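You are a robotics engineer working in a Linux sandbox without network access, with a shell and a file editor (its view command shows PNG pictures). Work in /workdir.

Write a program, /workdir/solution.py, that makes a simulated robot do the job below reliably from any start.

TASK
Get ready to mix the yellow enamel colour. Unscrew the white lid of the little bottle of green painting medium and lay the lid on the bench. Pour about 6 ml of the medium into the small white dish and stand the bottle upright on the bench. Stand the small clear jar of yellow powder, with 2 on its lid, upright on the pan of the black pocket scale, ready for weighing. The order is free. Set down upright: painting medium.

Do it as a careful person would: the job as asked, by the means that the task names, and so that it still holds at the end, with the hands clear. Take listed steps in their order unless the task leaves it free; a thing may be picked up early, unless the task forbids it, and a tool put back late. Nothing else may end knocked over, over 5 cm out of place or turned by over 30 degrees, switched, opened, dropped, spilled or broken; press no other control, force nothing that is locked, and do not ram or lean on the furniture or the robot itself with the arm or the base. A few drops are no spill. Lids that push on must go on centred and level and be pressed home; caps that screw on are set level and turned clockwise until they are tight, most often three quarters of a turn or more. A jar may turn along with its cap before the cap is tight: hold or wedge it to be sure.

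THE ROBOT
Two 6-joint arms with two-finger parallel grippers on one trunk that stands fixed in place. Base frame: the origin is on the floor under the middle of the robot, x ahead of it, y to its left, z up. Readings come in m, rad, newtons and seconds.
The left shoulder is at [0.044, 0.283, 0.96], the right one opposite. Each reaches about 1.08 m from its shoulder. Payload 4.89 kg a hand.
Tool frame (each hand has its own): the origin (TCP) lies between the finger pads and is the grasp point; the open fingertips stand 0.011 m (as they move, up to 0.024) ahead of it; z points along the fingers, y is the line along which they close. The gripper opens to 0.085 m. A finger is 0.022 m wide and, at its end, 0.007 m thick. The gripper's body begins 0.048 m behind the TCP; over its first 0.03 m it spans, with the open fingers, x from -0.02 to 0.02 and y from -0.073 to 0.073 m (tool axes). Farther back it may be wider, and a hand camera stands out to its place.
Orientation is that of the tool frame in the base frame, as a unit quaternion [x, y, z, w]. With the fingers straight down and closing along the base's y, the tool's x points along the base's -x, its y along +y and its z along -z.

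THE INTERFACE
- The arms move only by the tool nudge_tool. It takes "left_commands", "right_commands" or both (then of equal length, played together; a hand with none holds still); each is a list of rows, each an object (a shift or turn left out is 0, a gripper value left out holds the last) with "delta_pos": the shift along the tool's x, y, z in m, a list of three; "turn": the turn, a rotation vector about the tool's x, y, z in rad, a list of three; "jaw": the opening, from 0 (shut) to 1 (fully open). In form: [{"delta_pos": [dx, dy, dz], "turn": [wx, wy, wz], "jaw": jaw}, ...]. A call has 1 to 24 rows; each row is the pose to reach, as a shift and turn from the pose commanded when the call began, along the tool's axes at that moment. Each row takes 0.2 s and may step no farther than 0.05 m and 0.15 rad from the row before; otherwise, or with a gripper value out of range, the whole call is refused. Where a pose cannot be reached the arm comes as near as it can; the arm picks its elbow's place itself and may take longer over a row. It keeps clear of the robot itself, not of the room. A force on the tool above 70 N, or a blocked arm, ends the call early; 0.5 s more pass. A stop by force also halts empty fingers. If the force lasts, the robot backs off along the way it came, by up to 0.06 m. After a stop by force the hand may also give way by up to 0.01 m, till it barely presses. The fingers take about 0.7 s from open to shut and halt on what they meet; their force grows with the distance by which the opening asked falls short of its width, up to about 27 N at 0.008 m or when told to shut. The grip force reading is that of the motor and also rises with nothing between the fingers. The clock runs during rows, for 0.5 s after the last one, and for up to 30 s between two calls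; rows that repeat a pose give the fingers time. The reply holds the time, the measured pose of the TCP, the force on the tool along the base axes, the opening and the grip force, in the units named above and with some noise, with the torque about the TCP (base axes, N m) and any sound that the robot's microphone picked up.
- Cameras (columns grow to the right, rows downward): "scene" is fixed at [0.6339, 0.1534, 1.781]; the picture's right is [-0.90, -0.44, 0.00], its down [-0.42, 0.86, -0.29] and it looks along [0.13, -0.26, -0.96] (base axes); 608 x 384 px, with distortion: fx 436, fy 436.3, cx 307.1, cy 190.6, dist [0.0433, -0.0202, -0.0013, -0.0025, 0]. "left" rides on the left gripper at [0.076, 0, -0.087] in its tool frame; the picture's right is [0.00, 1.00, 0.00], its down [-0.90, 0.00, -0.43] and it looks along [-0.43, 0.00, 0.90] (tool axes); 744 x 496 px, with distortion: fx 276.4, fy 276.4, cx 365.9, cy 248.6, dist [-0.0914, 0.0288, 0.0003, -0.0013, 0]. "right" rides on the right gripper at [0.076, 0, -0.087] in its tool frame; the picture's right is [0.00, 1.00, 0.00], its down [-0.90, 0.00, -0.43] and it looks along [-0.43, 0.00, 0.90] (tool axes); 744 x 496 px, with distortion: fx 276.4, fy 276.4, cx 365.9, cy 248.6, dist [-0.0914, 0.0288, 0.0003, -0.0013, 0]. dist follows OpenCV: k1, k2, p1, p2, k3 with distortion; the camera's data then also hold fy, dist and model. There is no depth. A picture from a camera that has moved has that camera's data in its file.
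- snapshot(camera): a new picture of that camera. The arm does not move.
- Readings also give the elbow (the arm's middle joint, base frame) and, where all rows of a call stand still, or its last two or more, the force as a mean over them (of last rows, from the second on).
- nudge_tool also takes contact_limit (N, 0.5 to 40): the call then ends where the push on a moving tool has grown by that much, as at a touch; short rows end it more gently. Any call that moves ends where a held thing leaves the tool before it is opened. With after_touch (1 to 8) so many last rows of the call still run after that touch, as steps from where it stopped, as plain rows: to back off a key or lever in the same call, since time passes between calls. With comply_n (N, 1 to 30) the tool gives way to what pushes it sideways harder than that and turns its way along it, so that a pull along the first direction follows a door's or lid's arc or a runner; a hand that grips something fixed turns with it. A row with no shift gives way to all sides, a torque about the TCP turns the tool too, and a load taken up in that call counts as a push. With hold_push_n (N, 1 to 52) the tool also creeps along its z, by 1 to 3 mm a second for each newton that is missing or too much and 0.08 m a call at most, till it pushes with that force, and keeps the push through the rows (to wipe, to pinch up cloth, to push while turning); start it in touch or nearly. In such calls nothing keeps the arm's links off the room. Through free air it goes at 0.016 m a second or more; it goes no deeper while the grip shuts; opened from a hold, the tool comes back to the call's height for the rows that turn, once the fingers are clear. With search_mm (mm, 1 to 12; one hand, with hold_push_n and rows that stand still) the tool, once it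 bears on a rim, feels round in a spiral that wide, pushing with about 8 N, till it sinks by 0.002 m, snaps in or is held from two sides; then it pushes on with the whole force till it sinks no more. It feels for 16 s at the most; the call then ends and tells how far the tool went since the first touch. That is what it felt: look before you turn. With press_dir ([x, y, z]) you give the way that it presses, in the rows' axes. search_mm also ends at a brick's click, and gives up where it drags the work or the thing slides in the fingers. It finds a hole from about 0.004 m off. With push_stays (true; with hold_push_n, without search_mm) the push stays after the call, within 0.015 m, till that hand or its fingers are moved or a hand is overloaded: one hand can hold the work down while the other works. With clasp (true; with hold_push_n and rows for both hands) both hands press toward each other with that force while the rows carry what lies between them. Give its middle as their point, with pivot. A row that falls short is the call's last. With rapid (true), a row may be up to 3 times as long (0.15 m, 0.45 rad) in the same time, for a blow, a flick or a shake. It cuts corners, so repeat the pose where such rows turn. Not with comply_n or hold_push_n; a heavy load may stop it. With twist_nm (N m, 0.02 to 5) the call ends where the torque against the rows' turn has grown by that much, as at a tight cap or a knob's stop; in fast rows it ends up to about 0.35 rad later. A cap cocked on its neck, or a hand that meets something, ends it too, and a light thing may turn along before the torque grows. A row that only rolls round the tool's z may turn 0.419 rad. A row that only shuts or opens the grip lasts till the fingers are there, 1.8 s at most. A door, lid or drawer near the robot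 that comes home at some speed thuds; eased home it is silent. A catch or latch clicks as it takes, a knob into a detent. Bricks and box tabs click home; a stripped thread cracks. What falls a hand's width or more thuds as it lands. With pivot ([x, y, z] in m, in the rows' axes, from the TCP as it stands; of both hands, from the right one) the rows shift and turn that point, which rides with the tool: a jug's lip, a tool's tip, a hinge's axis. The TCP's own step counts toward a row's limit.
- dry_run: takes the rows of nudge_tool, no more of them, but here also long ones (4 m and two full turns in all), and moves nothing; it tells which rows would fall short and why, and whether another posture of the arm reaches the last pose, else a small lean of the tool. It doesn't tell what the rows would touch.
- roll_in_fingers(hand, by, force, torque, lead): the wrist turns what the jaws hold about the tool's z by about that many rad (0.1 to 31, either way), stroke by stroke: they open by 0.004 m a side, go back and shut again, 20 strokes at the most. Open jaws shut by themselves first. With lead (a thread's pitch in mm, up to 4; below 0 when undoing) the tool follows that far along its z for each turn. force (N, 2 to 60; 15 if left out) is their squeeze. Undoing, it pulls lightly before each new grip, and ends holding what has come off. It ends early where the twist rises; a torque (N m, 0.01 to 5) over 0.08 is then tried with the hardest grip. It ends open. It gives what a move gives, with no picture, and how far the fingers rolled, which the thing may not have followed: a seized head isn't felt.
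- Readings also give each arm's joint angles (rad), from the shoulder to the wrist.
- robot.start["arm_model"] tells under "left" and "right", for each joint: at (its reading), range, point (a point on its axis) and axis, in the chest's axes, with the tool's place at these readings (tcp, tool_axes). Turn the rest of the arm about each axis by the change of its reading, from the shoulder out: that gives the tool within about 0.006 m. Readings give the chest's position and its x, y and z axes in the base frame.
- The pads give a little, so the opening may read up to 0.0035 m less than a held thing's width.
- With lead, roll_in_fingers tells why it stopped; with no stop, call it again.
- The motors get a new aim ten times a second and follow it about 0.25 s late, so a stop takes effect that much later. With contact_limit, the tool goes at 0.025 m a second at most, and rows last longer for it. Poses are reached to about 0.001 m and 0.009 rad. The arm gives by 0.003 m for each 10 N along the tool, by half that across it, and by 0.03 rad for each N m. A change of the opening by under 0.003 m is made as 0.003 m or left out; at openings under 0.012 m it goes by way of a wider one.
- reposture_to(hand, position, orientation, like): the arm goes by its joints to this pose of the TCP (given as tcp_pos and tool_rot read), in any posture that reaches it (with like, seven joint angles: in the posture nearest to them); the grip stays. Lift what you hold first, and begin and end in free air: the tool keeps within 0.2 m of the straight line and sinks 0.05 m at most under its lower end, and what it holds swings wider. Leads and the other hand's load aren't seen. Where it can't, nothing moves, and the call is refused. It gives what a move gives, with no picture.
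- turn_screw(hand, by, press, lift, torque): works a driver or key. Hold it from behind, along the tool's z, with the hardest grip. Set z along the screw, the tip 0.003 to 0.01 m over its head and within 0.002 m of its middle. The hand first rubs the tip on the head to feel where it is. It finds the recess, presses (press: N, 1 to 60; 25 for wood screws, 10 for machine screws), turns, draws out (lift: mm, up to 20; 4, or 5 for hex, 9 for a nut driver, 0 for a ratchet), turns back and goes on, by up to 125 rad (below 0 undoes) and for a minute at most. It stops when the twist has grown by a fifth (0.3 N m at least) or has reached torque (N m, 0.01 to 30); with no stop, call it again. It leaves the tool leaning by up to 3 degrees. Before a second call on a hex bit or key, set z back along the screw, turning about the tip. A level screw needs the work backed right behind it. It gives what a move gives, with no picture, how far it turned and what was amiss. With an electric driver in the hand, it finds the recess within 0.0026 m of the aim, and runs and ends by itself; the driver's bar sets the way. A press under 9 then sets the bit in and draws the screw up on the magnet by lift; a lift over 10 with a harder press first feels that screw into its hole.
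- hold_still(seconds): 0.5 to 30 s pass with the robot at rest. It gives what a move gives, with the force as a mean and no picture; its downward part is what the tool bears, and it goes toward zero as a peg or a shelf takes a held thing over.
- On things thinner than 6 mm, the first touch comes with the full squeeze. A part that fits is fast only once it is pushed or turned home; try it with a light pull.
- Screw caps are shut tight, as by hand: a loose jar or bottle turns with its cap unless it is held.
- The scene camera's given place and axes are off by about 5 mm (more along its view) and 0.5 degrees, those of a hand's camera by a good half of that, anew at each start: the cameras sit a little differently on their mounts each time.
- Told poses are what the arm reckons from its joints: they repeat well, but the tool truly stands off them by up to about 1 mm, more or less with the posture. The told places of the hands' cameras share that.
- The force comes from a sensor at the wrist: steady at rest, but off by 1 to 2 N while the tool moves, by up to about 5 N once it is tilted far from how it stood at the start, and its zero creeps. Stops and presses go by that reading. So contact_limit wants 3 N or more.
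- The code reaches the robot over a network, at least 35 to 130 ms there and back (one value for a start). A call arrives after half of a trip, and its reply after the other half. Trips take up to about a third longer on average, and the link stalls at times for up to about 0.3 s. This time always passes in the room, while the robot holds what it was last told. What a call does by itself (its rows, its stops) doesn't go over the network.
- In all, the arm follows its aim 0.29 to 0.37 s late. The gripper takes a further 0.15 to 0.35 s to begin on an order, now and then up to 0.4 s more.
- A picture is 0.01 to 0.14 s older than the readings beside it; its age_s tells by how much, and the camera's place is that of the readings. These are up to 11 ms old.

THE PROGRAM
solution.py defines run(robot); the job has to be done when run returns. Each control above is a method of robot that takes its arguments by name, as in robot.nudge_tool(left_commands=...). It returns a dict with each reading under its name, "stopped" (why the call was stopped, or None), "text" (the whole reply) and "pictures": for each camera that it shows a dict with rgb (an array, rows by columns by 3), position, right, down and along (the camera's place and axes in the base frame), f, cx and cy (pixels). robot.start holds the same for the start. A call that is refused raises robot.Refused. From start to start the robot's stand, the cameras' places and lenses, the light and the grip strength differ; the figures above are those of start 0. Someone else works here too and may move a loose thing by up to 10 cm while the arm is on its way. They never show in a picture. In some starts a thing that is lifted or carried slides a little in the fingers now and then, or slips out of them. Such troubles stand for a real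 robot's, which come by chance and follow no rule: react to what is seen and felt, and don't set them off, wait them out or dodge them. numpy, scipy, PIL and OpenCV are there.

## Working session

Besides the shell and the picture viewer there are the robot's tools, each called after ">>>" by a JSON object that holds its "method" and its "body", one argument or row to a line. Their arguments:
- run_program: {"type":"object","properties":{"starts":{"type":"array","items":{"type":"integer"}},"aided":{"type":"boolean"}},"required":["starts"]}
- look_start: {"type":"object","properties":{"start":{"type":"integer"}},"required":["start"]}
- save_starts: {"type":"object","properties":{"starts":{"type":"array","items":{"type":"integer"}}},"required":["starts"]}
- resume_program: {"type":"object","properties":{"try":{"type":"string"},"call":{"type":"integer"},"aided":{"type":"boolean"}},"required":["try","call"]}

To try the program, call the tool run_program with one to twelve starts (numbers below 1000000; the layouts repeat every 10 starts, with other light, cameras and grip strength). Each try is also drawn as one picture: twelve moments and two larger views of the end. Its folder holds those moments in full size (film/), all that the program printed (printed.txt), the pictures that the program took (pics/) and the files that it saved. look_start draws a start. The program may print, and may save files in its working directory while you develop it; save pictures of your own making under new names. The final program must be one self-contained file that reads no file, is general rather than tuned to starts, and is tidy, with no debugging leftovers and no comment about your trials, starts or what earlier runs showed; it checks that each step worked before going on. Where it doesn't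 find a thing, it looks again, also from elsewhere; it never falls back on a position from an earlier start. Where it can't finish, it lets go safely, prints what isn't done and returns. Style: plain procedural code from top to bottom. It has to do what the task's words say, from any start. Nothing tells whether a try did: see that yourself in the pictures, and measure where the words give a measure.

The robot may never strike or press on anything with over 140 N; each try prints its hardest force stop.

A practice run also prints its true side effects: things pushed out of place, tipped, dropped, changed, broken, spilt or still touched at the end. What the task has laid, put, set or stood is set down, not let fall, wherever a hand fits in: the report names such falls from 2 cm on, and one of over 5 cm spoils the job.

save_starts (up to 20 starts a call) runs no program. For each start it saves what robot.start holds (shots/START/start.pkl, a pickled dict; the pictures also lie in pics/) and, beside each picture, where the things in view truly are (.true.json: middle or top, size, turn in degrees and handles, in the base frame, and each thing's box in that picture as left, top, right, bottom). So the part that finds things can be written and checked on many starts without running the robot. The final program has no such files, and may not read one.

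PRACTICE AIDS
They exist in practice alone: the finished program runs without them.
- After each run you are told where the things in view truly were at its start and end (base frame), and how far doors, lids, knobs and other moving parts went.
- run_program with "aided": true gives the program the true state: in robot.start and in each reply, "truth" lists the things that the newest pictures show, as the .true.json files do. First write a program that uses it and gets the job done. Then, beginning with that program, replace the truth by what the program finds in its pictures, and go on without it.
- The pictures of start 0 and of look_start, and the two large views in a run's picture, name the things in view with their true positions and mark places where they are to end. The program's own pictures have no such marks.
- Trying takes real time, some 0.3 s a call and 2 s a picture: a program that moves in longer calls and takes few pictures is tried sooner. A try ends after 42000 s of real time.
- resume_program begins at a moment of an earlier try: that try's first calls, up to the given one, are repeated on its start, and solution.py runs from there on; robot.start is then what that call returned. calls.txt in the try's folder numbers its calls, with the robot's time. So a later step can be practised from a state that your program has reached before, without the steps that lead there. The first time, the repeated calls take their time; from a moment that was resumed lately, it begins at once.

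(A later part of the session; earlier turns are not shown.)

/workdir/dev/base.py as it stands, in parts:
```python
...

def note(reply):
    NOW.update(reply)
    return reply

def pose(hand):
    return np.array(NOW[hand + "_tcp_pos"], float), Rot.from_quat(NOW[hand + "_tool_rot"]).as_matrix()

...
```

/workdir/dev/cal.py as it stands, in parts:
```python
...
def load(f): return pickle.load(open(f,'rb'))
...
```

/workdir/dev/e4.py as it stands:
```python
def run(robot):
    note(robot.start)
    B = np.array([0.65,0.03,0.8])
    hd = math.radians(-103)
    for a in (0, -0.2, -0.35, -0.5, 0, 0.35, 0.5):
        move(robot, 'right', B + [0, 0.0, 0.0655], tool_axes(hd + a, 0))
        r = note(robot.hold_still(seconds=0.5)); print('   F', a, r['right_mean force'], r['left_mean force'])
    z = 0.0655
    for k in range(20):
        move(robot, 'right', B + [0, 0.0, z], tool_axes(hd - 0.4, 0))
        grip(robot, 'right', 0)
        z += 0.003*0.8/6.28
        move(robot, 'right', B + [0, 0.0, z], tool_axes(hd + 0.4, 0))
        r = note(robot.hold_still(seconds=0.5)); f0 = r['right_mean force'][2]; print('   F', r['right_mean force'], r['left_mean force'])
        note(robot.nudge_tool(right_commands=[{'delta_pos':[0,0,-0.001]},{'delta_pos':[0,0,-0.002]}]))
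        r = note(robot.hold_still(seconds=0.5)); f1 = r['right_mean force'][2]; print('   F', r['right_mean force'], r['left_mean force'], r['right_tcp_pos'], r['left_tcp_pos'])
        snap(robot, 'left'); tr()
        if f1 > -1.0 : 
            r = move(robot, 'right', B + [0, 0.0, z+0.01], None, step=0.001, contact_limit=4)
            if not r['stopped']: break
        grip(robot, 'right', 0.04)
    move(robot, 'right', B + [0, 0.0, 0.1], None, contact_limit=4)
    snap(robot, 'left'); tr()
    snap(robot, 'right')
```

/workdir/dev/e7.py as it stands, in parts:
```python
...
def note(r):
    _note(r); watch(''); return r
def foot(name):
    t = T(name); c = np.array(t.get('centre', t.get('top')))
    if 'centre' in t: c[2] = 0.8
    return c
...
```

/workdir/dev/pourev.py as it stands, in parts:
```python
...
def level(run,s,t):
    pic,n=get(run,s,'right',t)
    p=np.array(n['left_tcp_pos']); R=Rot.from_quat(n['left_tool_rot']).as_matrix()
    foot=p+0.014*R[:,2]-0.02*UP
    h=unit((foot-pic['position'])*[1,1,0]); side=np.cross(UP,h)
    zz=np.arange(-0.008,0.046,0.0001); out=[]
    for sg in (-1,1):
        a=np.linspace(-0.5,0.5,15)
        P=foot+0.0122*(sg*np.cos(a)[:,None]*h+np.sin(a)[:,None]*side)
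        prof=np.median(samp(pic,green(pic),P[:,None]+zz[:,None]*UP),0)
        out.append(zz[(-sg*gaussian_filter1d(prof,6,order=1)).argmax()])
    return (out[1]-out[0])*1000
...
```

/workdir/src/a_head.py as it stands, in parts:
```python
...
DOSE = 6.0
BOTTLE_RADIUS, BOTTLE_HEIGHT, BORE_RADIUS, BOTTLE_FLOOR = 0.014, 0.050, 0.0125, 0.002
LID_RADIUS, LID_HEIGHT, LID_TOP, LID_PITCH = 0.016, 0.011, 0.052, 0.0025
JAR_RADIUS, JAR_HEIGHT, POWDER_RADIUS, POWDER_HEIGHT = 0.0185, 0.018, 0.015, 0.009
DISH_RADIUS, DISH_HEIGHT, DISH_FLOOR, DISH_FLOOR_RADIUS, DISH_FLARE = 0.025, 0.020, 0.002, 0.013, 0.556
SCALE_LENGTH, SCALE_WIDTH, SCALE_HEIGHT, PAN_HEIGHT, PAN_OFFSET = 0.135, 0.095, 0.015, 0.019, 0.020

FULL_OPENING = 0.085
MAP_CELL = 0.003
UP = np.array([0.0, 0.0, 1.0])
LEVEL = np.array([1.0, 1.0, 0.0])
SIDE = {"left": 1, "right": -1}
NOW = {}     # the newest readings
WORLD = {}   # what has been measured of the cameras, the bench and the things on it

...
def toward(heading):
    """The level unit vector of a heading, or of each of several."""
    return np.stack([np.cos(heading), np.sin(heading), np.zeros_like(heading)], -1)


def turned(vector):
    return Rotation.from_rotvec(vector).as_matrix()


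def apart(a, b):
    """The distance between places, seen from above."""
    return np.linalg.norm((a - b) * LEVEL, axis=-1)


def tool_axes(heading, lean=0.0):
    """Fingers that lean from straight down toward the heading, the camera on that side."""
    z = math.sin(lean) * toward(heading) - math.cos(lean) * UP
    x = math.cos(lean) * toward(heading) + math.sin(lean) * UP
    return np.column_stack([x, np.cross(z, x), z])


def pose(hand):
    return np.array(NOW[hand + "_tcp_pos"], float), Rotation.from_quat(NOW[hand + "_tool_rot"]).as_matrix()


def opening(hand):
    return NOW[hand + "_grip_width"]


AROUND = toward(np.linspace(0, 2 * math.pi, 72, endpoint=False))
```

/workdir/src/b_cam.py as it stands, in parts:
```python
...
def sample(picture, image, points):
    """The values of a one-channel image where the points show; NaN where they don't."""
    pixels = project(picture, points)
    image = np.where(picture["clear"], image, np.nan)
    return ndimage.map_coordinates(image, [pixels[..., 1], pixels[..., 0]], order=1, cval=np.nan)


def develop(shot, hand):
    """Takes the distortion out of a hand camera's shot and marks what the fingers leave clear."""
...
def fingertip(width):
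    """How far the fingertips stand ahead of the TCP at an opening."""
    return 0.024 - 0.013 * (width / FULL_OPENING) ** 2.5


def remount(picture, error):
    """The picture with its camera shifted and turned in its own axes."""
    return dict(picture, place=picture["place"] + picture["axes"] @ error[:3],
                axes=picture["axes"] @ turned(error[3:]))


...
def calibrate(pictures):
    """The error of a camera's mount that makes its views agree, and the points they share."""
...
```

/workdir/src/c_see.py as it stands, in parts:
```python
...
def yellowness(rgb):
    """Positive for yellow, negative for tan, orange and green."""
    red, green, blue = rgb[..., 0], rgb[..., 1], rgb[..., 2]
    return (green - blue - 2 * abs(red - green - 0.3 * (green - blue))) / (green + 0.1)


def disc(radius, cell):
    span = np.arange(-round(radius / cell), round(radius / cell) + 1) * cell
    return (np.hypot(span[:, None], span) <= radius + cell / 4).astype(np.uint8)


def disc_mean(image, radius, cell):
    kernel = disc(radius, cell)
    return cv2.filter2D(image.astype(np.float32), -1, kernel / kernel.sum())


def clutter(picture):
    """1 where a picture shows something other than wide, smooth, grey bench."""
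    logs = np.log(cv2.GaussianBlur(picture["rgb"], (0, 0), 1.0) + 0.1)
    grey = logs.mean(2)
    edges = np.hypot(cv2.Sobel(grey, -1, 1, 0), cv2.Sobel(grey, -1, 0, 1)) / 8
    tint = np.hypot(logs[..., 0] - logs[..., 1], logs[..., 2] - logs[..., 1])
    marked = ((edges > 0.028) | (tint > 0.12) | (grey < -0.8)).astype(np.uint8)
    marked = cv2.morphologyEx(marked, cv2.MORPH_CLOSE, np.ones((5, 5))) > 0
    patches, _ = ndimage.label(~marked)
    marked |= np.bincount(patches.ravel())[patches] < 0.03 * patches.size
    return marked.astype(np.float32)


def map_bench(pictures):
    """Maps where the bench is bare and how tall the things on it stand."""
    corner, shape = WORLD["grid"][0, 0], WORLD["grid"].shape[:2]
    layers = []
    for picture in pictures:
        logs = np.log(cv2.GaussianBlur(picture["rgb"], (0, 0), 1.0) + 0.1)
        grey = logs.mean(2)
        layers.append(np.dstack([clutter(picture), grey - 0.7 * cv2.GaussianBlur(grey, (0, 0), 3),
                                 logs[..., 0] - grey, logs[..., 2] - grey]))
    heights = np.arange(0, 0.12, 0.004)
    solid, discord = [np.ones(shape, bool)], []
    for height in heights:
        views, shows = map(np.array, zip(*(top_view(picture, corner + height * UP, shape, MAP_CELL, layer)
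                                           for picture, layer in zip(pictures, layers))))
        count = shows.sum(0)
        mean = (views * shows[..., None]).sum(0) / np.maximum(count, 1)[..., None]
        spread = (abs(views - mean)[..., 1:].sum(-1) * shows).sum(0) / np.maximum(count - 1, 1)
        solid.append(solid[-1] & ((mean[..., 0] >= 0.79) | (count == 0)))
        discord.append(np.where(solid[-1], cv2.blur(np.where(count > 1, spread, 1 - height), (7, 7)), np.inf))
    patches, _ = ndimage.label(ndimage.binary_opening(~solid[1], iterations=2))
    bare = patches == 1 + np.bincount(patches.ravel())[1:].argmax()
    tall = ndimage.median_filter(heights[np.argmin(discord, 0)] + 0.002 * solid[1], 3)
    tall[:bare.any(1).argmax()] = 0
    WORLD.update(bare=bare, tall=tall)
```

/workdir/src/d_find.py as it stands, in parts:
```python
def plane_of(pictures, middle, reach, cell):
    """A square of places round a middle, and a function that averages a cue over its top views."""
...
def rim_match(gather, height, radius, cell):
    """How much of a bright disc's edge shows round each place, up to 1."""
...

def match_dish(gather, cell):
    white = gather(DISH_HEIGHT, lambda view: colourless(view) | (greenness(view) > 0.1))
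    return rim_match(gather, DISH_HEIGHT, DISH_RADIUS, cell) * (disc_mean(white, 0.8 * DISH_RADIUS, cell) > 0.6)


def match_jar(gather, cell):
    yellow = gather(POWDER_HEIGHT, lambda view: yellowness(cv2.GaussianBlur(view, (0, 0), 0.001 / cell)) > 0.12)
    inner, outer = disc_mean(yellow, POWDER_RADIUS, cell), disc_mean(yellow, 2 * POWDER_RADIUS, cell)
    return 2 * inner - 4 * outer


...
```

```bash
cd /workdir/src && python3 - <<'EOF'
s=open('a_head.py').read()
s=s.replace('return Rotation.from_rotvec(vector).as_matrix()','return cv2.Rodrigues(np.array(vector, float))[0]\n\n\ndef turn_between(first, second):\n    """The rotation vector, in the first axes, that leads to the second."""\n    return Rotation.from_matrix(first.T @ second).as_rotvec()')
s=s.replace('AROUND = toward(np.linspace(0, 2 * math.pi, 72, endpoint=False))\n','AROUND = toward(np.linspace(0, 2 * math.pi, 72, endpoint=False))\nDOWN = tool_axes(math.pi)\n')
s=s.replace('WORLD = {}   # what has been measured of the cameras, the bench and the things on it','WORLD = {}   # what has been measured of the cameras and the bench\nPLACES = {}  # where each thing of the job was last seen or put')
s=s.replace('\nFULL_OPENING','SIZES = {"bottle": (LID_RADIUS, LID_TOP), "lid": (LID_RADIUS, LID_HEIGHT), "jar": (JAR_RADIUS, JAR_HEIGHT),\n         "dish": (DISH_RADIUS, DISH_HEIGHT), "pan": (SCALE_WIDTH / 2, PAN_HEIGHT)}\n\nFULL_OPENING',1)
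open('a_head.py','w').write(s)

s=open('c_see.py').read()
s=s.replace('(grey < -0.8)','(grey < -0.5)').replace('0.3 * (green - blue)','0.35 * (green - blue)')
s=s.replace('''np.where(count > 1, spread, 1 - height), (7, 7))''','''np.where(count > 2, spread, 1) * (1 + 8 * height), (7, 7))''')
s=s.replace('''    WORLD.update(bare=bare, tall=tall)
''','''    for name in ("jar", "bottle", "dish"):
        own = apart(WORLD["grid"], PLACES[name]) < SIZES[name][0] + 0.01
        bare[own], tall[own] = True, 0
    WORLD.update(bare=bare, tall=tall)
''')
open('c_see.py','w').write(s)

s=open('b_cam.py').read()
s+='''def snapshot(robot, hand):
    return develop(note(robot.snapshot(camera=hand))["pictures"][hand], hand)


def correct(picture, hand):
    """Takes the mount's error and the colour cast out, so that the bench comes out near (1, 1, 1)."""
    rgb = picture["rgb"] / WORLD[hand + " cast"]
    grey = rgb.mean(2)[picture["clear"]]
    exposure = np.median(grey[grey > 0.65 * np.percentile(grey, 70)])
    return dict(remount(picture, WORLD[hand + " mount"]), rgb=rgb / exposure)


def look(robot, hand):
    return correct(snapshot(robot, hand), hand)


'''
open('b_cam.py','w').write(s)

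s=open('a_head.py').read()
s=s.replace('def pose(hand):','def note(reply):\n    NOW.update(reply)\n    return reply\n\n\ndef pose(hand):')
open('a_head.py','w').write(s)

s=open('d_find.py').read()
s=s.replace('''    inner, outer = disc''','''    yellow = cv2.morphologyEx(yellow, cv2.MORPH_CLOSE, disc(POWDER_RADIUS, cell))
    inner, outer = disc''')
s=s.replace('def match_dish','''def match_lid(gather, cell):
    white = disc_mean(gather(LID_HEIGHT, colourless), 0.8 * LID_RADIUS, cell)
    return rim_match(gather, LID_HEIGHT, LID_RADIUS, cell) * (white > 0.9)


def match_dish''')
s+='''MATCHES = {"bottle": (match_bottle, 0.6), "lid": (match_lid, 0.55), "jar": (match_jar, 0.3),
           "dish": (match_dish, 0.6), "pan": (match_pan, 0.45)}


def best_match(name, pictures, middle, reach, cell):
    """The score and the place of the best match of a thing within reach of a middle."""
    places, gather = plane_of(pictures, middle, reach + 2.2 * SIZES[name][0], cell)
    scores = np.where(apart(places, middle) <= reach, MATCHES[name][0](gather, cell), -1)
    return scores.max(), places.reshape(-1, 3)[scores.argmax()]


def spot(name, pictures, middle, reach):
    """Notes where a thing stands, if the pictures show it within reach of a middle."""
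    score, place = best_match(name, pictures, middle, reach, 0.002)
    if name != "pan":
        score, place = best_match(name, pictures, place, 0.005, 0.0005)
    if score >= MATCHES[name][1] and apart(place, middle) < reach - 0.003:
        PLACES[name] = place
        return True
    return False


def still_there(robot, hand, name):
    return spot(name, [look(robot, hand)], PLACES[name], 0.012)


def green_edge(picture, lines):
    """The index along a bundle of lines at which the medium's green ends; None if there's none."""
    green = sample(picture, picture["rgb"][..., 1] - picture["rgb"][..., ::2].max(2), lines)
    profile = np.median(np.nan_to_num(green).clip(0), 0)
    if profile.max() < 0.15:
        return None
    return ndimage.gaussian_filter1d(profile, 6, order=1).argmin()


def fill_level(robot):
    """The height of the medium in the open bottle, which stands between the left fingers."""
    note(robot.hold_still(seconds=1.0))
    picture = dict(look(robot, "left"), clear=True)
    away = PLACES["bottle"] - picture["place"]
    far_wall = PLACES["bottle"] + BORE_RADIUS * toward(math.atan2(away[1], away[0]) + np.linspace(-0.5, 0.5, 15))
    heights = np.arange(0, BOTTLE_HEIGHT, 0.0001)
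    edge = green_edge(picture, far_wall[:, None] + heights[:, None] * UP)
    return None if edge is None else heights[edge]


def pool_volume(picture):
    """The volume of medium in the dish, from how far it stands up the flaring wall."""
    radii = np.arange(0.004, DISH_RADIUS - 0.002, 0.0001)
    depths = np.maximum(radii - DISH_FLOOR_RADIUS, 0) / DISH_FLARE
    edge = green_edge(picture, PLACES["dish"] + radii[:, None] * AROUND[:, None] + (DISH_FLOOR + depths[:, None]) * UP)
    if edge is None:
        return 0.0
    return 1e6 * math.pi / 3 / DISH_FLARE * max(radii[edge] ** 3 - DISH_FLOOR_RADIUS ** 3, 0)


'''
open('d_find.py','w').write(s)
EOF
cat > e_plan.py <<'EOF'
# ---------------------------------------------------------------- planning

def arm_shape(hand, joints):
    """The TCP, the tool's axes, and each joint's point and axis, in the base frame."""
    model = NOW["arm_model"][hand]
    turn, shift = np.array(NOW["chest axes"]).T, np.array(NOW["chest position"])
    points, axes = [], []
    for point, axis, angle in zip(model["point"], model["axis"], joints - model["at"]):
        points.append(turn @ point + shift)
        axes.append(turn @ axis)
        step = turned(axes[-1] * angle)
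        turn, shift = step @ turn, step @ (shift - points[-1]) + points[-1]
    return turn @ model["tcp"] + shift, turn @ np.array(model["tool_axes"]).T, np.array(points), np.array(axes)


def reachable(hand, position, axes):
    """Whether the arm gets to a pose with its elbow bent and its forearm well over the bench."""
    model = NOW["arm_model"][hand]
    joints = np.array(model["at"], float)
    whole_turn = turn_between(DOWN, axes)
    for step in range(1, 45):
        tcp, tool, points, hinges = arm_shape(hand, joints)
        aim = DOWN @ turned(whole_turn * min(step / 10, 1))
        miss = np.concatenate([position - tcp, 0.3 * tool @ turn_between(tool, aim)])
        if step >= 10 and np.linalg.norm(miss) < 0.0005:
            low, high = np.array(model["range"]).T
            return bool(np.all(abs(joints - (low + high) / 2) <= 0.49 * (high - low)) and joints[3] > 0.2
                        and abs(math.sin(joints[5])) > 0.25 and points[4, 2] > WORLD["bench"] + 0.125)
        levers = np.vstack([np.cross(hinges, tcp - points).T, 0.3 * hinges.T])
        change = levers.T @ np.linalg.solve(levers @ levers.T + 1e-4 * np.eye(6), miss)
        joints += change / max(1, abs(change).max() / 0.3)
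    return False


def box_points(low, high):
    spans = [np.linspace(a, b, math.ceil((b - a) / 0.007) + 1) for a, b in zip(low, high)]
    points = np.array(list(itertools.product(*spans)))
    return points[((points == low) | (points == high)).any(1)]


def hand_points(width):
    """Points on the gripper and its camera at an opening, in the tool frame."""
    pad, tip = width / 2, fingertip(width)
    half = np.vstack([box_points((-0.011, pad, tip - 0.02), (0.011, pad + 0.008, tip)),
                      box_points((-0.013, pad, tip - 0.04), (0.013, pad + 0.02, tip - 0.02)),
                      box_points((-0.018, 0, -0.048), (0.018, pad + 0.032, tip - 0.04)),
                      box_points((-0.02, 0, -0.078), (0.02, pad / 2 + 0.052, -0.048)),
                      box_points((-0.038, 0, -0.13), (0.038, 0.055, -0.078)),
                      box_points((0.038, 0, -0.12), (0.095, 0.025, -0.078))])
    return np.vstack([half, half * [1, -1, 1]])


def relief(*without):
    """How tall things stand over the bench, a little widened, leaving out those named."""
    tall = WORLD["tall"]
    for name, place in PLACES.items():
        if name not in without:
            radius, height = SIZES[name]
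            tall = np.where(apart(WORLD["grid"], place) < radius, place[2] + height - WORLD["bench"], tall)
    return cv2.dilate(tall, disc(0.006, MAP_CELL))


def under(chart, points):
    """A map's values beneath points."""
    cells = (points - WORLD["grid"][0, 0]) / MAP_CELL
    return ndimage.map_coordinates(chart, [cells[..., 0], cells[..., 1]], order=0, mode="nearest")


def crowding(tall, points):
    """How deep points come within 4 mm of the things on the bench, summed over the points."""
    tops = under(tall, points)
    return ((tops + WORLD["bench"] + 0.004 - points[..., 2]) * (tops > 0.003)).clip(0).sum()


def free_spots(room, near, *without):
    """Places with bare bench all round them, the nearest first."""
    bare = WORLD["bare"] & (relief(*without) < 0.003)
    roomy = ndimage.distance_transform_edt(np.pad(bare, 1))[1:-1, 1:-1] * MAP_CELL > room
    spots = WORLD["grid"][::3, ::3][roomy[::3, ::3]]
    return spots[np.argsort(apart(spots, near))]


def top_grip_height(name):
    """The height of the TCP over the foot of a thing held from above."""
    radius, height = SIZES[name]
    return max(height - 0.014, 0.002) + fingertip(2 * radius)


def top_grip(hand, name, place):
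    """The tool's axes that leave most room round a thing held from above; None if it's out of reach."""
    position = place + top_grip_height(name) * UP
    if not (reachable(hand, position, DOWN) and reachable(hand, position + 0.07 * UP, DOWN)):
        return None
    tall, points = relief(name), hand_points(2 * SIZES[name][0] + 0.018)
    turn = min(np.radians(np.arange(-90, 91, 15)), key=lambda turn: 0.001 * abs(turn) + crowding(
        tall, position + points @ tool_axes(math.pi + turn).T))
    return tool_axes(math.pi + turn)


def side_grip(place):
    """How crowded the left hand's best grip round a bottle at a place is, and that grip's heading."""
    tall, points = relief("bottle"), hand_points(SIDE_OPENING)
    options = []
    for swing in np.radians(np.arange(-64, 65, 8)):
        position, axes = side_pose(place, SIDE_HEADING + swing)
        way_in = [position - back * axes[:, 2] for back in (0, 0.02, 0.04, STAND_OFF)]
        crowded = max(crowding(tall, tcp + points @ axes.T) for tcp in way_in)
        options.append((crowded + 0.02 * abs(swing), crowded, SIDE_HEADING + swing, way_in, axes))
    if reachable("right", place + 0.11 * UP, DOWN):
        for _, crowded, heading, way_in, axes in sorted(options, key=lambda option: option[0]):
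            if reachable("left", way_in[0], axes) and reachable("left", way_in[-1], axes):
                return crowded, heading
    return math.inf, None


def side_pose(place, heading):
    axes = tool_axes(heading, SIDE_LEAN)
    return place + 0.02 * UP - 0.014 * axes[:, 2], axes


def route(name, start, goal):
    """A bend on the way that keeps a carried thing over bare bench, and the height for its foot."""
    tall = cv2.dilate(relief(name), disc(SIZES[name][0], MAP_CELL))
    taken = ((tall > 0.003) | ~WORLD["bare"]) + 30 * tall
    bends = WORLD["grid"][::4, ::4].reshape(-1, 3)
    shares = np.linspace(0, 1, 40)[:, None, None]
    legs = [bends + shares * (end - bends) for end in (start, goal)]
    best = sum(apart(leg[0], leg[-1]) * (1 + 2 * under(taken, leg).mean(0)) for leg in legs).argmin()
    beside = cv2.dilate(tall, disc(0.018, MAP_CELL))
    return bends[best], WORLD["bench"] + 0.012 + max(under(beside, leg[:, best]).max() for leg in legs)


def tilt_for(level):
    """The tilt at which the bottle keeps as much medium as fills it to a level."""
    across = np.linspace(-BORE_RADIUS, BORE_RADIUS, 101)
    chords = np.sqrt(np.maximum(BORE_RADIUS ** 2 - across ** 2, 0))

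    def surplus(tilt):
        surface = BOTTLE_HEIGHT + LIP_BULGE / math.cos(tilt) - (BORE_RADIUS - across) * math.tan(tilt)
        return np.average(surface.clip(BOTTLE_FLOOR, BOTTLE_HEIGHT), weights=chords) - level

    steepest = math.radians(89)
    return brentq(surplus, 0, steepest) if surplus(steepest) < 0 else steepest


def pour_poses(tall, grip, heading, spin, tilts):
    """The left hand's poses that tilt the bottle toward a heading with its lip low over the dish.

    The grip is the TCP's offset from the upright bottle's foot, and the tool's axes. The hand
    points by the spin to one side of the heading. Also gives the height of the lip at each tilt.
    """
    offset, axes = grip
    yaw = turned((heading + spin - math.atan2(axes[1, 2], axes[0, 2])) * UP)
    lip = BOTTLE_HEIGHT * UP + BOTTLE_RADIUS * toward(heading)
    wall = BOTTLE_RADIUS * AROUND[::2, None] + np.linspace(0, BOTTLE_HEIGHT, 51)[:, None] * UP
    body = np.vstack([wall.reshape(-1, 3), (offset + hand_points(2 * BOTTLE_RADIUS) @ axes.T) @ yaw.T]) - lip
    aim = PLACES["dish"] - POUR_SHORT * toward(heading)
    poses, heights = [], []
    for tilt in tilts:
        tip = turned(tilt * np.cross(UP, toward(heading)))
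        points = aim + body @ tip.T
        tops = np.maximum(under(tall, points), DISH_HEIGHT * (apart(points, PLACES["dish"]) < DISH_RADIUS + 0.001))
        heights.append((WORLD["bench"] + tops + 0.003 - points[:, 2]).max())
        poses.append((aim + tip @ (yaw @ offset - lip), tip @ yaw @ axes))
    heights = np.maximum.accumulate(heights[::-1])[::-1]
    return [(position + height * UP, axes) for (position, axes), height in zip(poses, heights)], heights


def plan_pour(grip, tilts, flowing):
    """Of the pours within reach, the poses of that with the lowest lip while the medium flows."""
    tall = relief("bottle", "dish")
    own = math.atan2(grip[1][1, 2], grip[1][0, 2])
    options = []
    for swing, spin in itertools.product(np.radians(np.arange(-70, 71, 10)), np.radians(np.arange(-48, 49, 6))):
        poses, heights = pour_poses(tall, grip, own + swing, spin, [0, flowing, tilts[-1]])
        options.append((heights[1:].mean() + 0.002 * abs(swing) + 0.006 * abs(spin), own + swing, spin, poses))
    for _, heading, spin, poses in sorted(options, key=lambda option: option[0]):
        if all(reachable("left", *one) for one in poses[::-1]):
            return pour_poses(tall, grip, heading, spin, tilts)[0]
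    raise RuntimeError("the dish is out of reach")


EOF
cat > f_move.py <<'EOF'
# ---------------------------------------------------------------- moving

def line(start, goal, step=0.035, turn=0.12):
    """Poses from one to another. They turn by way of the rest pose, so the wrist never winds up."""
    first, last = turn_between(DOWN, start[1]), turn_between(DOWN, goal[1])
    count = math.ceil(max(np.linalg.norm(goal[0] - start[0]) / step, np.linalg.norm(last - first) / turn, 1))
    return [(start[0] + share * (goal[0] - start[0]), DOWN @ turned(first + share * (last - first)))
            for share in np.arange(1, count + 1) / count]


def follow(robot, hand, poses, **options):
    """Takes a hand through poses. True if nothing stopped it."""
    for first in range(0, len(poses), 24):
        here, axes = pose(hand)
        rows = [{"delta_pos": ((position - here) @ axes).tolist(), "turn": turn_between(axes, aim).tolist()}
                for position, aim in poses[first:first + 24]]
        if note(robot.nudge_tool(**{hand + "_commands": rows}, **options))["stopped"]:
            return False
    return True


def move(robot, hand, position, axes=None, step=0.035, turn=0.12, **options):
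    goal = (position, pose(hand)[1] if axes is None else axes)
    return follow(robot, hand, line(pose(hand), goal, step, turn), **options)


def at_height(position, height):
    return position * LEVEL + height * UP


def travel(robot, hand, position, axes):
    """Takes an empty hand up, across above the things on the bench, and down to a pose."""
    here, present = pose(hand)
    safe = WORLD["bench"] + 0.125
    corners = [(here, present), (at_height(here, max(here[2], safe)), present),
               (at_height(position, max(position[2], safe)), axes), (position, axes)]
    if not follow(robot, hand, [one for start, goal in zip(corners, corners[1:]) for one in line(start, goal)]):
        raise RuntimeError(f"the {hand} arm was stopped on its way")


def rest_position(hand):
    return np.array([0.46, 0.4 * SIDE[hand], WORLD["bench"] + 0.3])


def park(robot, hand):
    if np.linalg.norm(pose(hand)[0] - rest_position(hand)) > 0.02:
        travel(robot, hand, rest_position(hand), DOWN)


def set_opening(robot, hand, width):
    note(robot.nudge_tool(**{hand + "_commands": [{"jaw": width / FULL_OPENING}]}))


def holds(hand, radius):
    return abs(opening(hand) - 2 * radius) < 0.004 and NOW[hand + "_finger_force"] > 5


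def lower(robot, hand, height, radius):
    """Lowers a held thing till it bears, which should be with the TCP at a height. True if it does."""
    here = pose(hand)[0]
    if here[2] > height + 0.016:
        move(robot, hand, at_height(here, height + 0.016), step=0.004, contact_limit=4)
    touch = math.inf
    for _ in range(4):
        if not holds(hand, radius) or move(robot, hand, at_height(here, height - 0.008), step=0.001, contact_limit=3):
            return False
        before, touch = touch, pose(hand)[0][2]
        if touch < height + 0.0015 or before - touch < 0.0015:
            return holds(hand, radius)
    return False


EOF
cat > g_task.py <<'EOF'
# ---------------------------------------------------------------- looking round

def look_round(robot, hand, shift):
    """Uncorrected pictures of the bench from several sides, after which the hand rests."""
    pictures = []
    for x, y, height, heading, lean in LOOKOUTS:
        position = np.array([x, y * SIDE[hand], WORLD["bench"] + height]) + shift
        travel(robot, hand, position, tool_axes(SIDE[hand] * math.radians(heading), math.radians(lean)))
        pictures.append(snapshot(robot, hand))
    park(robot, hand)
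    return pictures


def survey(robot):
    """Calibrates the hands' cameras, finds the bench and the things of the job, and maps the rest."""
    WORLD["bench"] = min(pose(hand)[0][2] for hand in SIDE) - 0.3
    pictures, heights = [], []
    park(robot, "left")
    for hand in ("right", "left"):
        views = look_round(robot, hand, np.zeros(3))
        WORLD[hand + " mount"], points = calibrate(views)
        colours = np.vstack([view["rgb"][view["clear"]][::20] for view in views])
        colours = colours[colours.mean(1) > np.percentile(colours.mean(1), 40)]
        WORLD[hand + " cast"] = np.median(colours / colours[:, 1:2], 0)
        pictures += [correct(view, hand) for view in views]
        heights.extend(points[:, 2])
    WORLD["bench"] = np.percentile(heights, 15)
    middle = np.array([0.75, 0.0, WORLD["bench"]])
    for shift in ([0.05, 0.07, 0], [-0.05, -0.07, 0], None):
        missing = [name for name in ("pan", "jar", "bottle", "dish")
                   if name not in PLACES and not spot(name, pictures, middle, 0.5)]
        if not missing:
            break
        if shift is None:
            raise RuntimeError("nowhere to be seen: " + ", ".join(missing))
        pictures = [correct(view, hand) for hand in SIDE for view in look_round(robot, hand, shift)]
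    rise = max(np.arange(-0.005, 0.0051, 0.0005), key=lambda rise: sum(
        best_match(name, pictures, PLACES[name] + rise * UP, 0.003, 0.0005)[0] for name in ("bottle", "dish")))
    WORLD["bench"] += rise
    for place in PLACES.values():
        place[2] = WORLD["bench"]
    WORLD["grid"] = np.dstack(np.meshgrid(np.arange(0.42, 1.08, MAP_CELL), np.arange(-0.54, 0.54, MAP_CELL),
                                          [WORLD["bench"]], indexing="ij"))
    map_bench(pictures)


def viewpoints(hand, place):
    """Poses from which a hand's camera sees a place from different sides."""
    home = rest_position(hand) * [0, 1, 0] - place
    for swing, lean in ((0, -0.15), (1.1, 0), (-1.1, 0), (0, 0.3), (0.5, -0.6), (-0.5, -0.6), (0, -0.8)):
        axes = tool_axes(math.atan2(home[1], home[0]) + swing, lean)
        position = place - 0.125 / math.cos(lean) * axes[:, 2] - 0.02 * axes[:, 0] * LEVEL
        if reachable(hand, position, axes):
            yield position, axes


def find(robot, hand, name):
    """Looks for a thing where it was, then all round that place. Gives the last picture, or None."""
    pictures = []
    for position, axes in viewpoints(hand, PLACES[name]):
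        travel(robot, hand, position, axes)
        pictures.append(look(robot, hand))
        if spot(name, pictures[-1:], PLACES[name], 0.012):
            return pictures[-1]
        if len(pictures) > 1 and spot(name, pictures, at_height(PLACES[name], WORLD["bench"]), 0.18):
            return pictures[-1]
    return None


def must_find(robot, hand, name):
    picture = find(robot, hand, name)
    if picture is None:
        raise RuntimeError(f"the {name} is nowhere to be seen")
    return picture


# ---------------------------------------------------------------- carrying from above

def take_from_above(robot, hand, name):
    """One try at closing a hand round a thing from above. True if it then holds it."""
    radius = SIZES[name][0]
    must_find(robot, hand, name)
    axes = top_grip(hand, name, PLACES[name])
    if axes is None:
        return False
    set_opening(robot, hand, 2 * radius + 0.018)
    travel(robot, hand, PLACES[name] + (top_grip_height(name) + 0.04) * UP, axes)
    if not still_there(robot, hand, name):
        return False
    if move(robot, hand, PLACES[name] + top_grip_height(name) * UP, axes, contact_limit=6):
        set_opening(robot, hand, 0)
    if holds(hand, radius):
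        return True
    set_opening(robot, hand, 2 * radius + 0.018)
    return False


def put_from_above(robot, hand, name, goal):
    """Carries a thing held from above to a place, sets it down and lets go. True if it didn't slip out."""
    radius, raised = SIZES[name][0], top_grip_height(name)
    here, present = pose(hand)
    bend, height = route(name, here, goal)
    corners = [(here, present), (at_height(here, height + raised), present),
               (at_height(bend, height + raised), present),
               (at_height(goal, height + raised), top_grip(hand, name, goal))]
    way = [one for start, end in zip(corners, corners[1:]) for one in line(start, end, 0.02)]
    put = follow(robot, hand, way) and lower(robot, hand, goal[2] + raised, radius)
    PLACES[name] = at_height(pose(hand)[0], goal[2] if apart(pose(hand)[0], goal) < 0.03 else WORLD["bench"])
    if not holds(hand, radius):
        move(robot, hand, pose(hand)[0] + 0.03 * UP)
    set_opening(robot, hand, 2 * radius + 0.018)
    return put


# ---------------------------------------------------------------- the jar

def jar_onto_pan(robot):
    """Stands the jar on the pan, handing it over by way of the bench where one arm can't do both."""
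    near, far = ("left", "right") if PLACES["pan"][1] > 0 else ("right", "left")
    for _ in range(10):
        if top_grip(near, "jar", PLACES["jar"]) is None:
            park(robot, near)
            if take_from_above(robot, far, "jar"):
                relay = next((place for place in free_spots(0.03, PLACES["jar"] * [1, 0, 1], "jar")
                              if all(top_grip(hand, "jar", place) is not None for hand in SIDE)), None)
                if relay is None:
                    raise RuntimeError("there is no room to hand the jar over")
                put_from_above(robot, far, "jar", relay)
            continue
        park(robot, far)
        must_find(robot, near, "pan")
        if top_grip(near, "jar", PLACES["pan"] + PAN_HEIGHT * UP) is None:
            raise RuntimeError("the scale is out of reach")
        if take_from_above(robot, near, "jar") and put_from_above(robot, near, "jar", PLACES["pan"] + PAN_HEIGHT * UP):
            must_find(robot, near, "pan")
            must_find(robot, near, "jar")
            if apart(PLACES["jar"], PLACES["pan"]) < 0.015:
                park(robot, near)
                return
    raise RuntimeError("the jar could not be brought there")


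# ---------------------------------------------------------------- the bottle

def take_bottle(robot):
    """Closes the left hand round the bottle from the side, first moving it where it stands hemmed in."""
    park(robot, "right")
    for _ in range(8):
        must_find(robot, "left", "bottle")
        crowded, heading = side_grip(PLACES["bottle"])
        if crowded > 0.15:
            if take_from_above(robot, "left", "bottle"):
                roomy = next((place for place in free_spots(0.025, PLACES["bottle"], "bottle")[:600:3]
                              if side_grip(place)[0] < 0.05 and top_grip("left", "bottle", place) is not None), None)
                if roomy is None:
                    raise RuntimeError("there is no room to hold the bottle")
                put_from_above(robot, "left", "bottle", roomy)
            continue
        position, axes = side_pose(PLACES["bottle"], heading)
        set_opening(robot, "left", SIDE_OPENING)
        travel(robot, "left", position - STAND_OFF * axes[:, 2], axes)
        if not still_there(robot, "left", "bottle"):
            continue
        position, axes = side_pose(PLACES["bottle"], heading)
        move(robot, "left", position - 0.045 * axes[:, 2], axes)
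        if move(robot, "left", position, axes, contact_limit=6):
            set_opening(robot, "left", 0)
            if holds("left", BOTTLE_RADIUS):
                return heading
        release_bottle(robot)
    raise RuntimeError("the bottle could not be gripped")


def release_bottle(robot):
    set_opening(robot, "left", SIDE_OPENING)
    position, axes = pose("left")
    move(robot, "left", position - STAND_OFF * axes[:, 2], step=0.015)


def unscrew(robot, heading):
    """Turns the lid off stroke by stroke with the right hand, till a light pull lifts it."""
    set_opening(robot, "right", 0.05)
    travel(robot, "right", PLACES["bottle"] + 0.11 * UP + 0.08 * toward(heading), tool_axes(heading))
    move(robot, "right", PLACES["bottle"] + 0.105 * UP)
    over = PLACES["bottle"] + (LID_TOP + 0.013) * UP
    for stroke in range(30):
        move(robot, "right", over, tool_axes(heading - 0.5), step=0.01)
        set_opening(robot, "right", 0)
        if not (holds("right", LID_RADIUS) and holds("left", BOTTLE_RADIUS)):
            raise RuntimeError("the lid could not be gripped")
        over = over + LID_PITCH / (2 * math.pi) * (stroke < 10) * UP
        move(robot, "right", over, tool_axes(heading + 0.5))
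        if stroke >= 4 and move(robot, "right", over + 0.01 * UP, step=0.0007, contact_limit=5):
            return
        set_opening(robot, "right", 0.04)
    raise RuntimeError("the lid does not come off")


def open_bottle(robot):
    """Unscrews the lid and lays it on the bench. The left hand keeps hold of the bottle."""
    heading = take_bottle(robot)
    lane = PLACES["bottle"] + np.linspace(0, 1, 10)[:, None] * (PLACES["dish"] - PLACES["bottle"])
    aside = next((place for place in free_spots(0.026, PLACES["bottle"])
                  if (place - PLACES["bottle"]) @ toward(heading) > 0.08 and apart(lane, place).min() > 0.085
                  and top_grip("right", "lid", place) is not None), None)
    if aside is None:
        raise RuntimeError("there is no room for the lid")
    unscrew(robot, heading)
    laid = put_from_above(robot, "right", "lid", aside)
    must_find(robot, "right", "lid")


def carry_bottle(robot, grip, position, axes):
    """Carries the upright bottle to above a pose of the left hand. True if nothing stopped it."""
    here, present = pose("left")
    offset = grip[1].T @ grip[0]
    bend, height = route("bottle", here - present @ offset, position - axes @ offset)
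    height = max(height + grip[0][2], position[2])
    corners = [(here, present), (at_height(here, height), present),
               (at_height(bend + present @ offset, height), present), (at_height(position, height), axes)]
    return follow(robot, "left", [one for start, end in zip(corners, corners[1:]) for one in line(start, end, 0.012, 0.05)])


def pour_once(robot, level, last_tilt):
    """Lifts the bottle, tilts it over the dish and stands it back, still in the hand."""
    standing, upright = pose("left")
    grip = (standing - PLACES["bottle"], upright)
    ready = max(tilt_for(level) - math.radians(12), math.radians(5))
    tilts = np.concatenate([np.linspace(0, ready, 16), np.linspace(ready, last_tilt, math.ceil((last_tilt - ready) / 0.1) + 1)[1:]])
    poses = plan_pour(grip, tilts, tilt_for(level))
    if carry_bottle(robot, grip, *poses[0]) and follow(robot, "left", line(pose("left"), poses[0], 0.01) + poses[1:16]):
        follow(robot, "left", poses[16:] + poses[-1:] * 7 + poses[:15:-1])
        follow(robot, "left", poses[15::-1])
    if not (holds("left", BOTTLE_RADIUS) and carry_bottle(robot, grip, standing, upright)
            and lower(robot, "left", standing[2], BOTTLE_RADIUS)):
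        raise RuntimeError("the bottle slipped from the hand")


def pour_dose(robot):
    """Pours the dose, reckoned by the fall of the level in the bottle and checked in the dish."""
    per_height = 1e6 * math.pi * BORE_RADIUS ** 2
    full = level = fill_level(robot)
    if full is None:
        raise RuntimeError("no medium shows in the bottle")
    wanted = full - DOSE / per_height
    tilt = tilt_for(wanted)
    must_find(robot, "right", "dish")
    for _ in range(4):
        park(robot, "right")
        pour_once(robot, level, tilt)
        level = fill_level(robot)
        pool = pool_volume(must_find(robot, "right", "dish"))
        poured = (full - level) * per_height
        print(f"level {full*1000:.1f} -> {level*1000:.1f} tilt {math.degrees(tilt):.1f} poured {poured:.2f} pool {pool:.2f}")
        if poured > DOSE - 0.8:
            return
        tilt += tilt_for(wanted) - tilt_for(level)
    raise RuntimeError("too little medium has come out")


def stand_bottle(robot):
    release_bottle(robot)
    if fill_level(robot) is None:
        raise RuntimeError("the bottle is not seen standing")
    park(robot, "right")
    park(robot, "left")


def run(robot):
    note(robot.start)
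    survey(robot)
    jar_onto_pan(robot)
    open_bottle(robot)
    pour_dose(robot)
    stand_bottle(robot)
EOF
python3 - <<'EOF'
s=open('/workdir/src/a_head.py').read()
s=s.replace('FULL_OPENING = 0.085\n','''LIP_BULGE = 0.0015   # how high the medium stands over the lip when it stops running
POUR_SHORT = 0.010   # the lip stays this far short of the dish's middle, as the stream runs ahead
SIDE_HEADING, SIDE_LEAN = math.radians(-103), math.radians(69)
SIDE_OPENING, STAND_OFF = 0.048, 0.06

# The left hand's poses for looking round (x, y, height, heading, lean); the right hand mirrors them.
LOOKOUTS = ((0.66, 0.24, 0.23, 180, -25), (0.76, 0.16, 0.24, 180, 0), (0.72, 0.06, 0.22, 140, -20),
            (0.73, 0.10, 0.20, 90, 20), (0.77, 0.20, 0.20, 235, 20), (0.82, 0.20, 0.22, 265, 35))

FULL_OPENING = 0.085
''',1)
open('/workdir/src/a_head.py','w').write(s)
import pickle
for i in range(20):
    d=pickle.load(open(f'/workdir/shots/{i}/start.pkl','rb')); print(i,d['left_tcp_pos'],d['right_tcp_pos'],d['chest position'])
EOF
```

```text
0 [0.5095, 0.2333, 1.1059] [0.5621, -0.2215, 1.113] [0.0002, -0.0, 0.96]
1 [0.6153, 0.2128, 1.1288] [0.6262, -0.2804, 1.1007] [0.0001, -0.0001, 0.9601]
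2 [0.5082, 0.2369, 1.1515] [0.5438, -0.1361, 1.1147] [0.0001, -0.0001, 0.9599]
3 [0.6559, 0.3431, 1.0533] [0.5134, -0.2252, 1.1462] [-0.0001, 0.0001, 0.96]
4 [0.6285, 0.2905, 1.1131] [0.594, -0.2656, 1.1255] [0.0, 0.0002, 0.9599]
5 [0.5171, 0.2166, 1.1481] [0.5541, -0.2379, 1.0525] [-0.0001, 0.0, 0.96]
6 [0.62, 0.3098, 1.1345] [0.6503, -0.2209, 1.0813] [-0.0001, 0.0, 0.96]
7 [0.5554, 0.2382, 1.1349] [0.6121, -0.2976, 1.0563] [0.0001, -0.0001, 0.96]
8 [0.6478, 0.2944, 1.062] [0.5861, -0.1917, 1.141] [0.0001, 0.0001, 0.9599]
9 [0.6448, 0.2119, 1.0724] [0.6233, -0.2044, 1.0962] [-0.0, 0.0, 0.9601]
10 [0.5069, 0.238, 1.158] [0.5771, -0.2995, 1.1162] [0.0002, -0.0, 0.9601]
11 [0.5605, 0.1952, 1.0832] [0.533, -0.1732, 1.1352] [0.0001, -0.0001, 0.9601]
12 [0.5046, 0.2444, 1.151] [0.5276, -0.189, 1.1343] [0.0001, 0.0, 0.9598]
13 [0.6011, 0.3133, 1.0942] [0.5171, -0.2158, 1.1289] [0.0, 0.0002, 0.9599]
14 [0.5099, 0.2331, 1.1483] [0.6405, -0.2606, 1.0605] [0.0001, 0.0, 0.96]
15 [0.5149, 0.2217, 1.1584] [0.5145, -0.2219, 1.0784] [-0.0001, 0.0, 0.9599]
16 [0.5092, 0.2337, 1.0754] [0.5302, -0.2764, 1.131] [0.0001, -0.0001, 0.9602]
17 [0.6155, 0.3223, 1.1351] [0.656, -0.3316, 1.0839] [-0.0001, -0.0, 0.96]
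18 [0.5294, 0.2815, 1.1526] [0.5428, -0.1403, 1.1277] [-0.0002, -0.0, 0.9598]
19 [0.498, 0.2571, 1.108] [0.5238, -0.1982, 1.1147] [-0.0001, -0.0, 0.9599]
```

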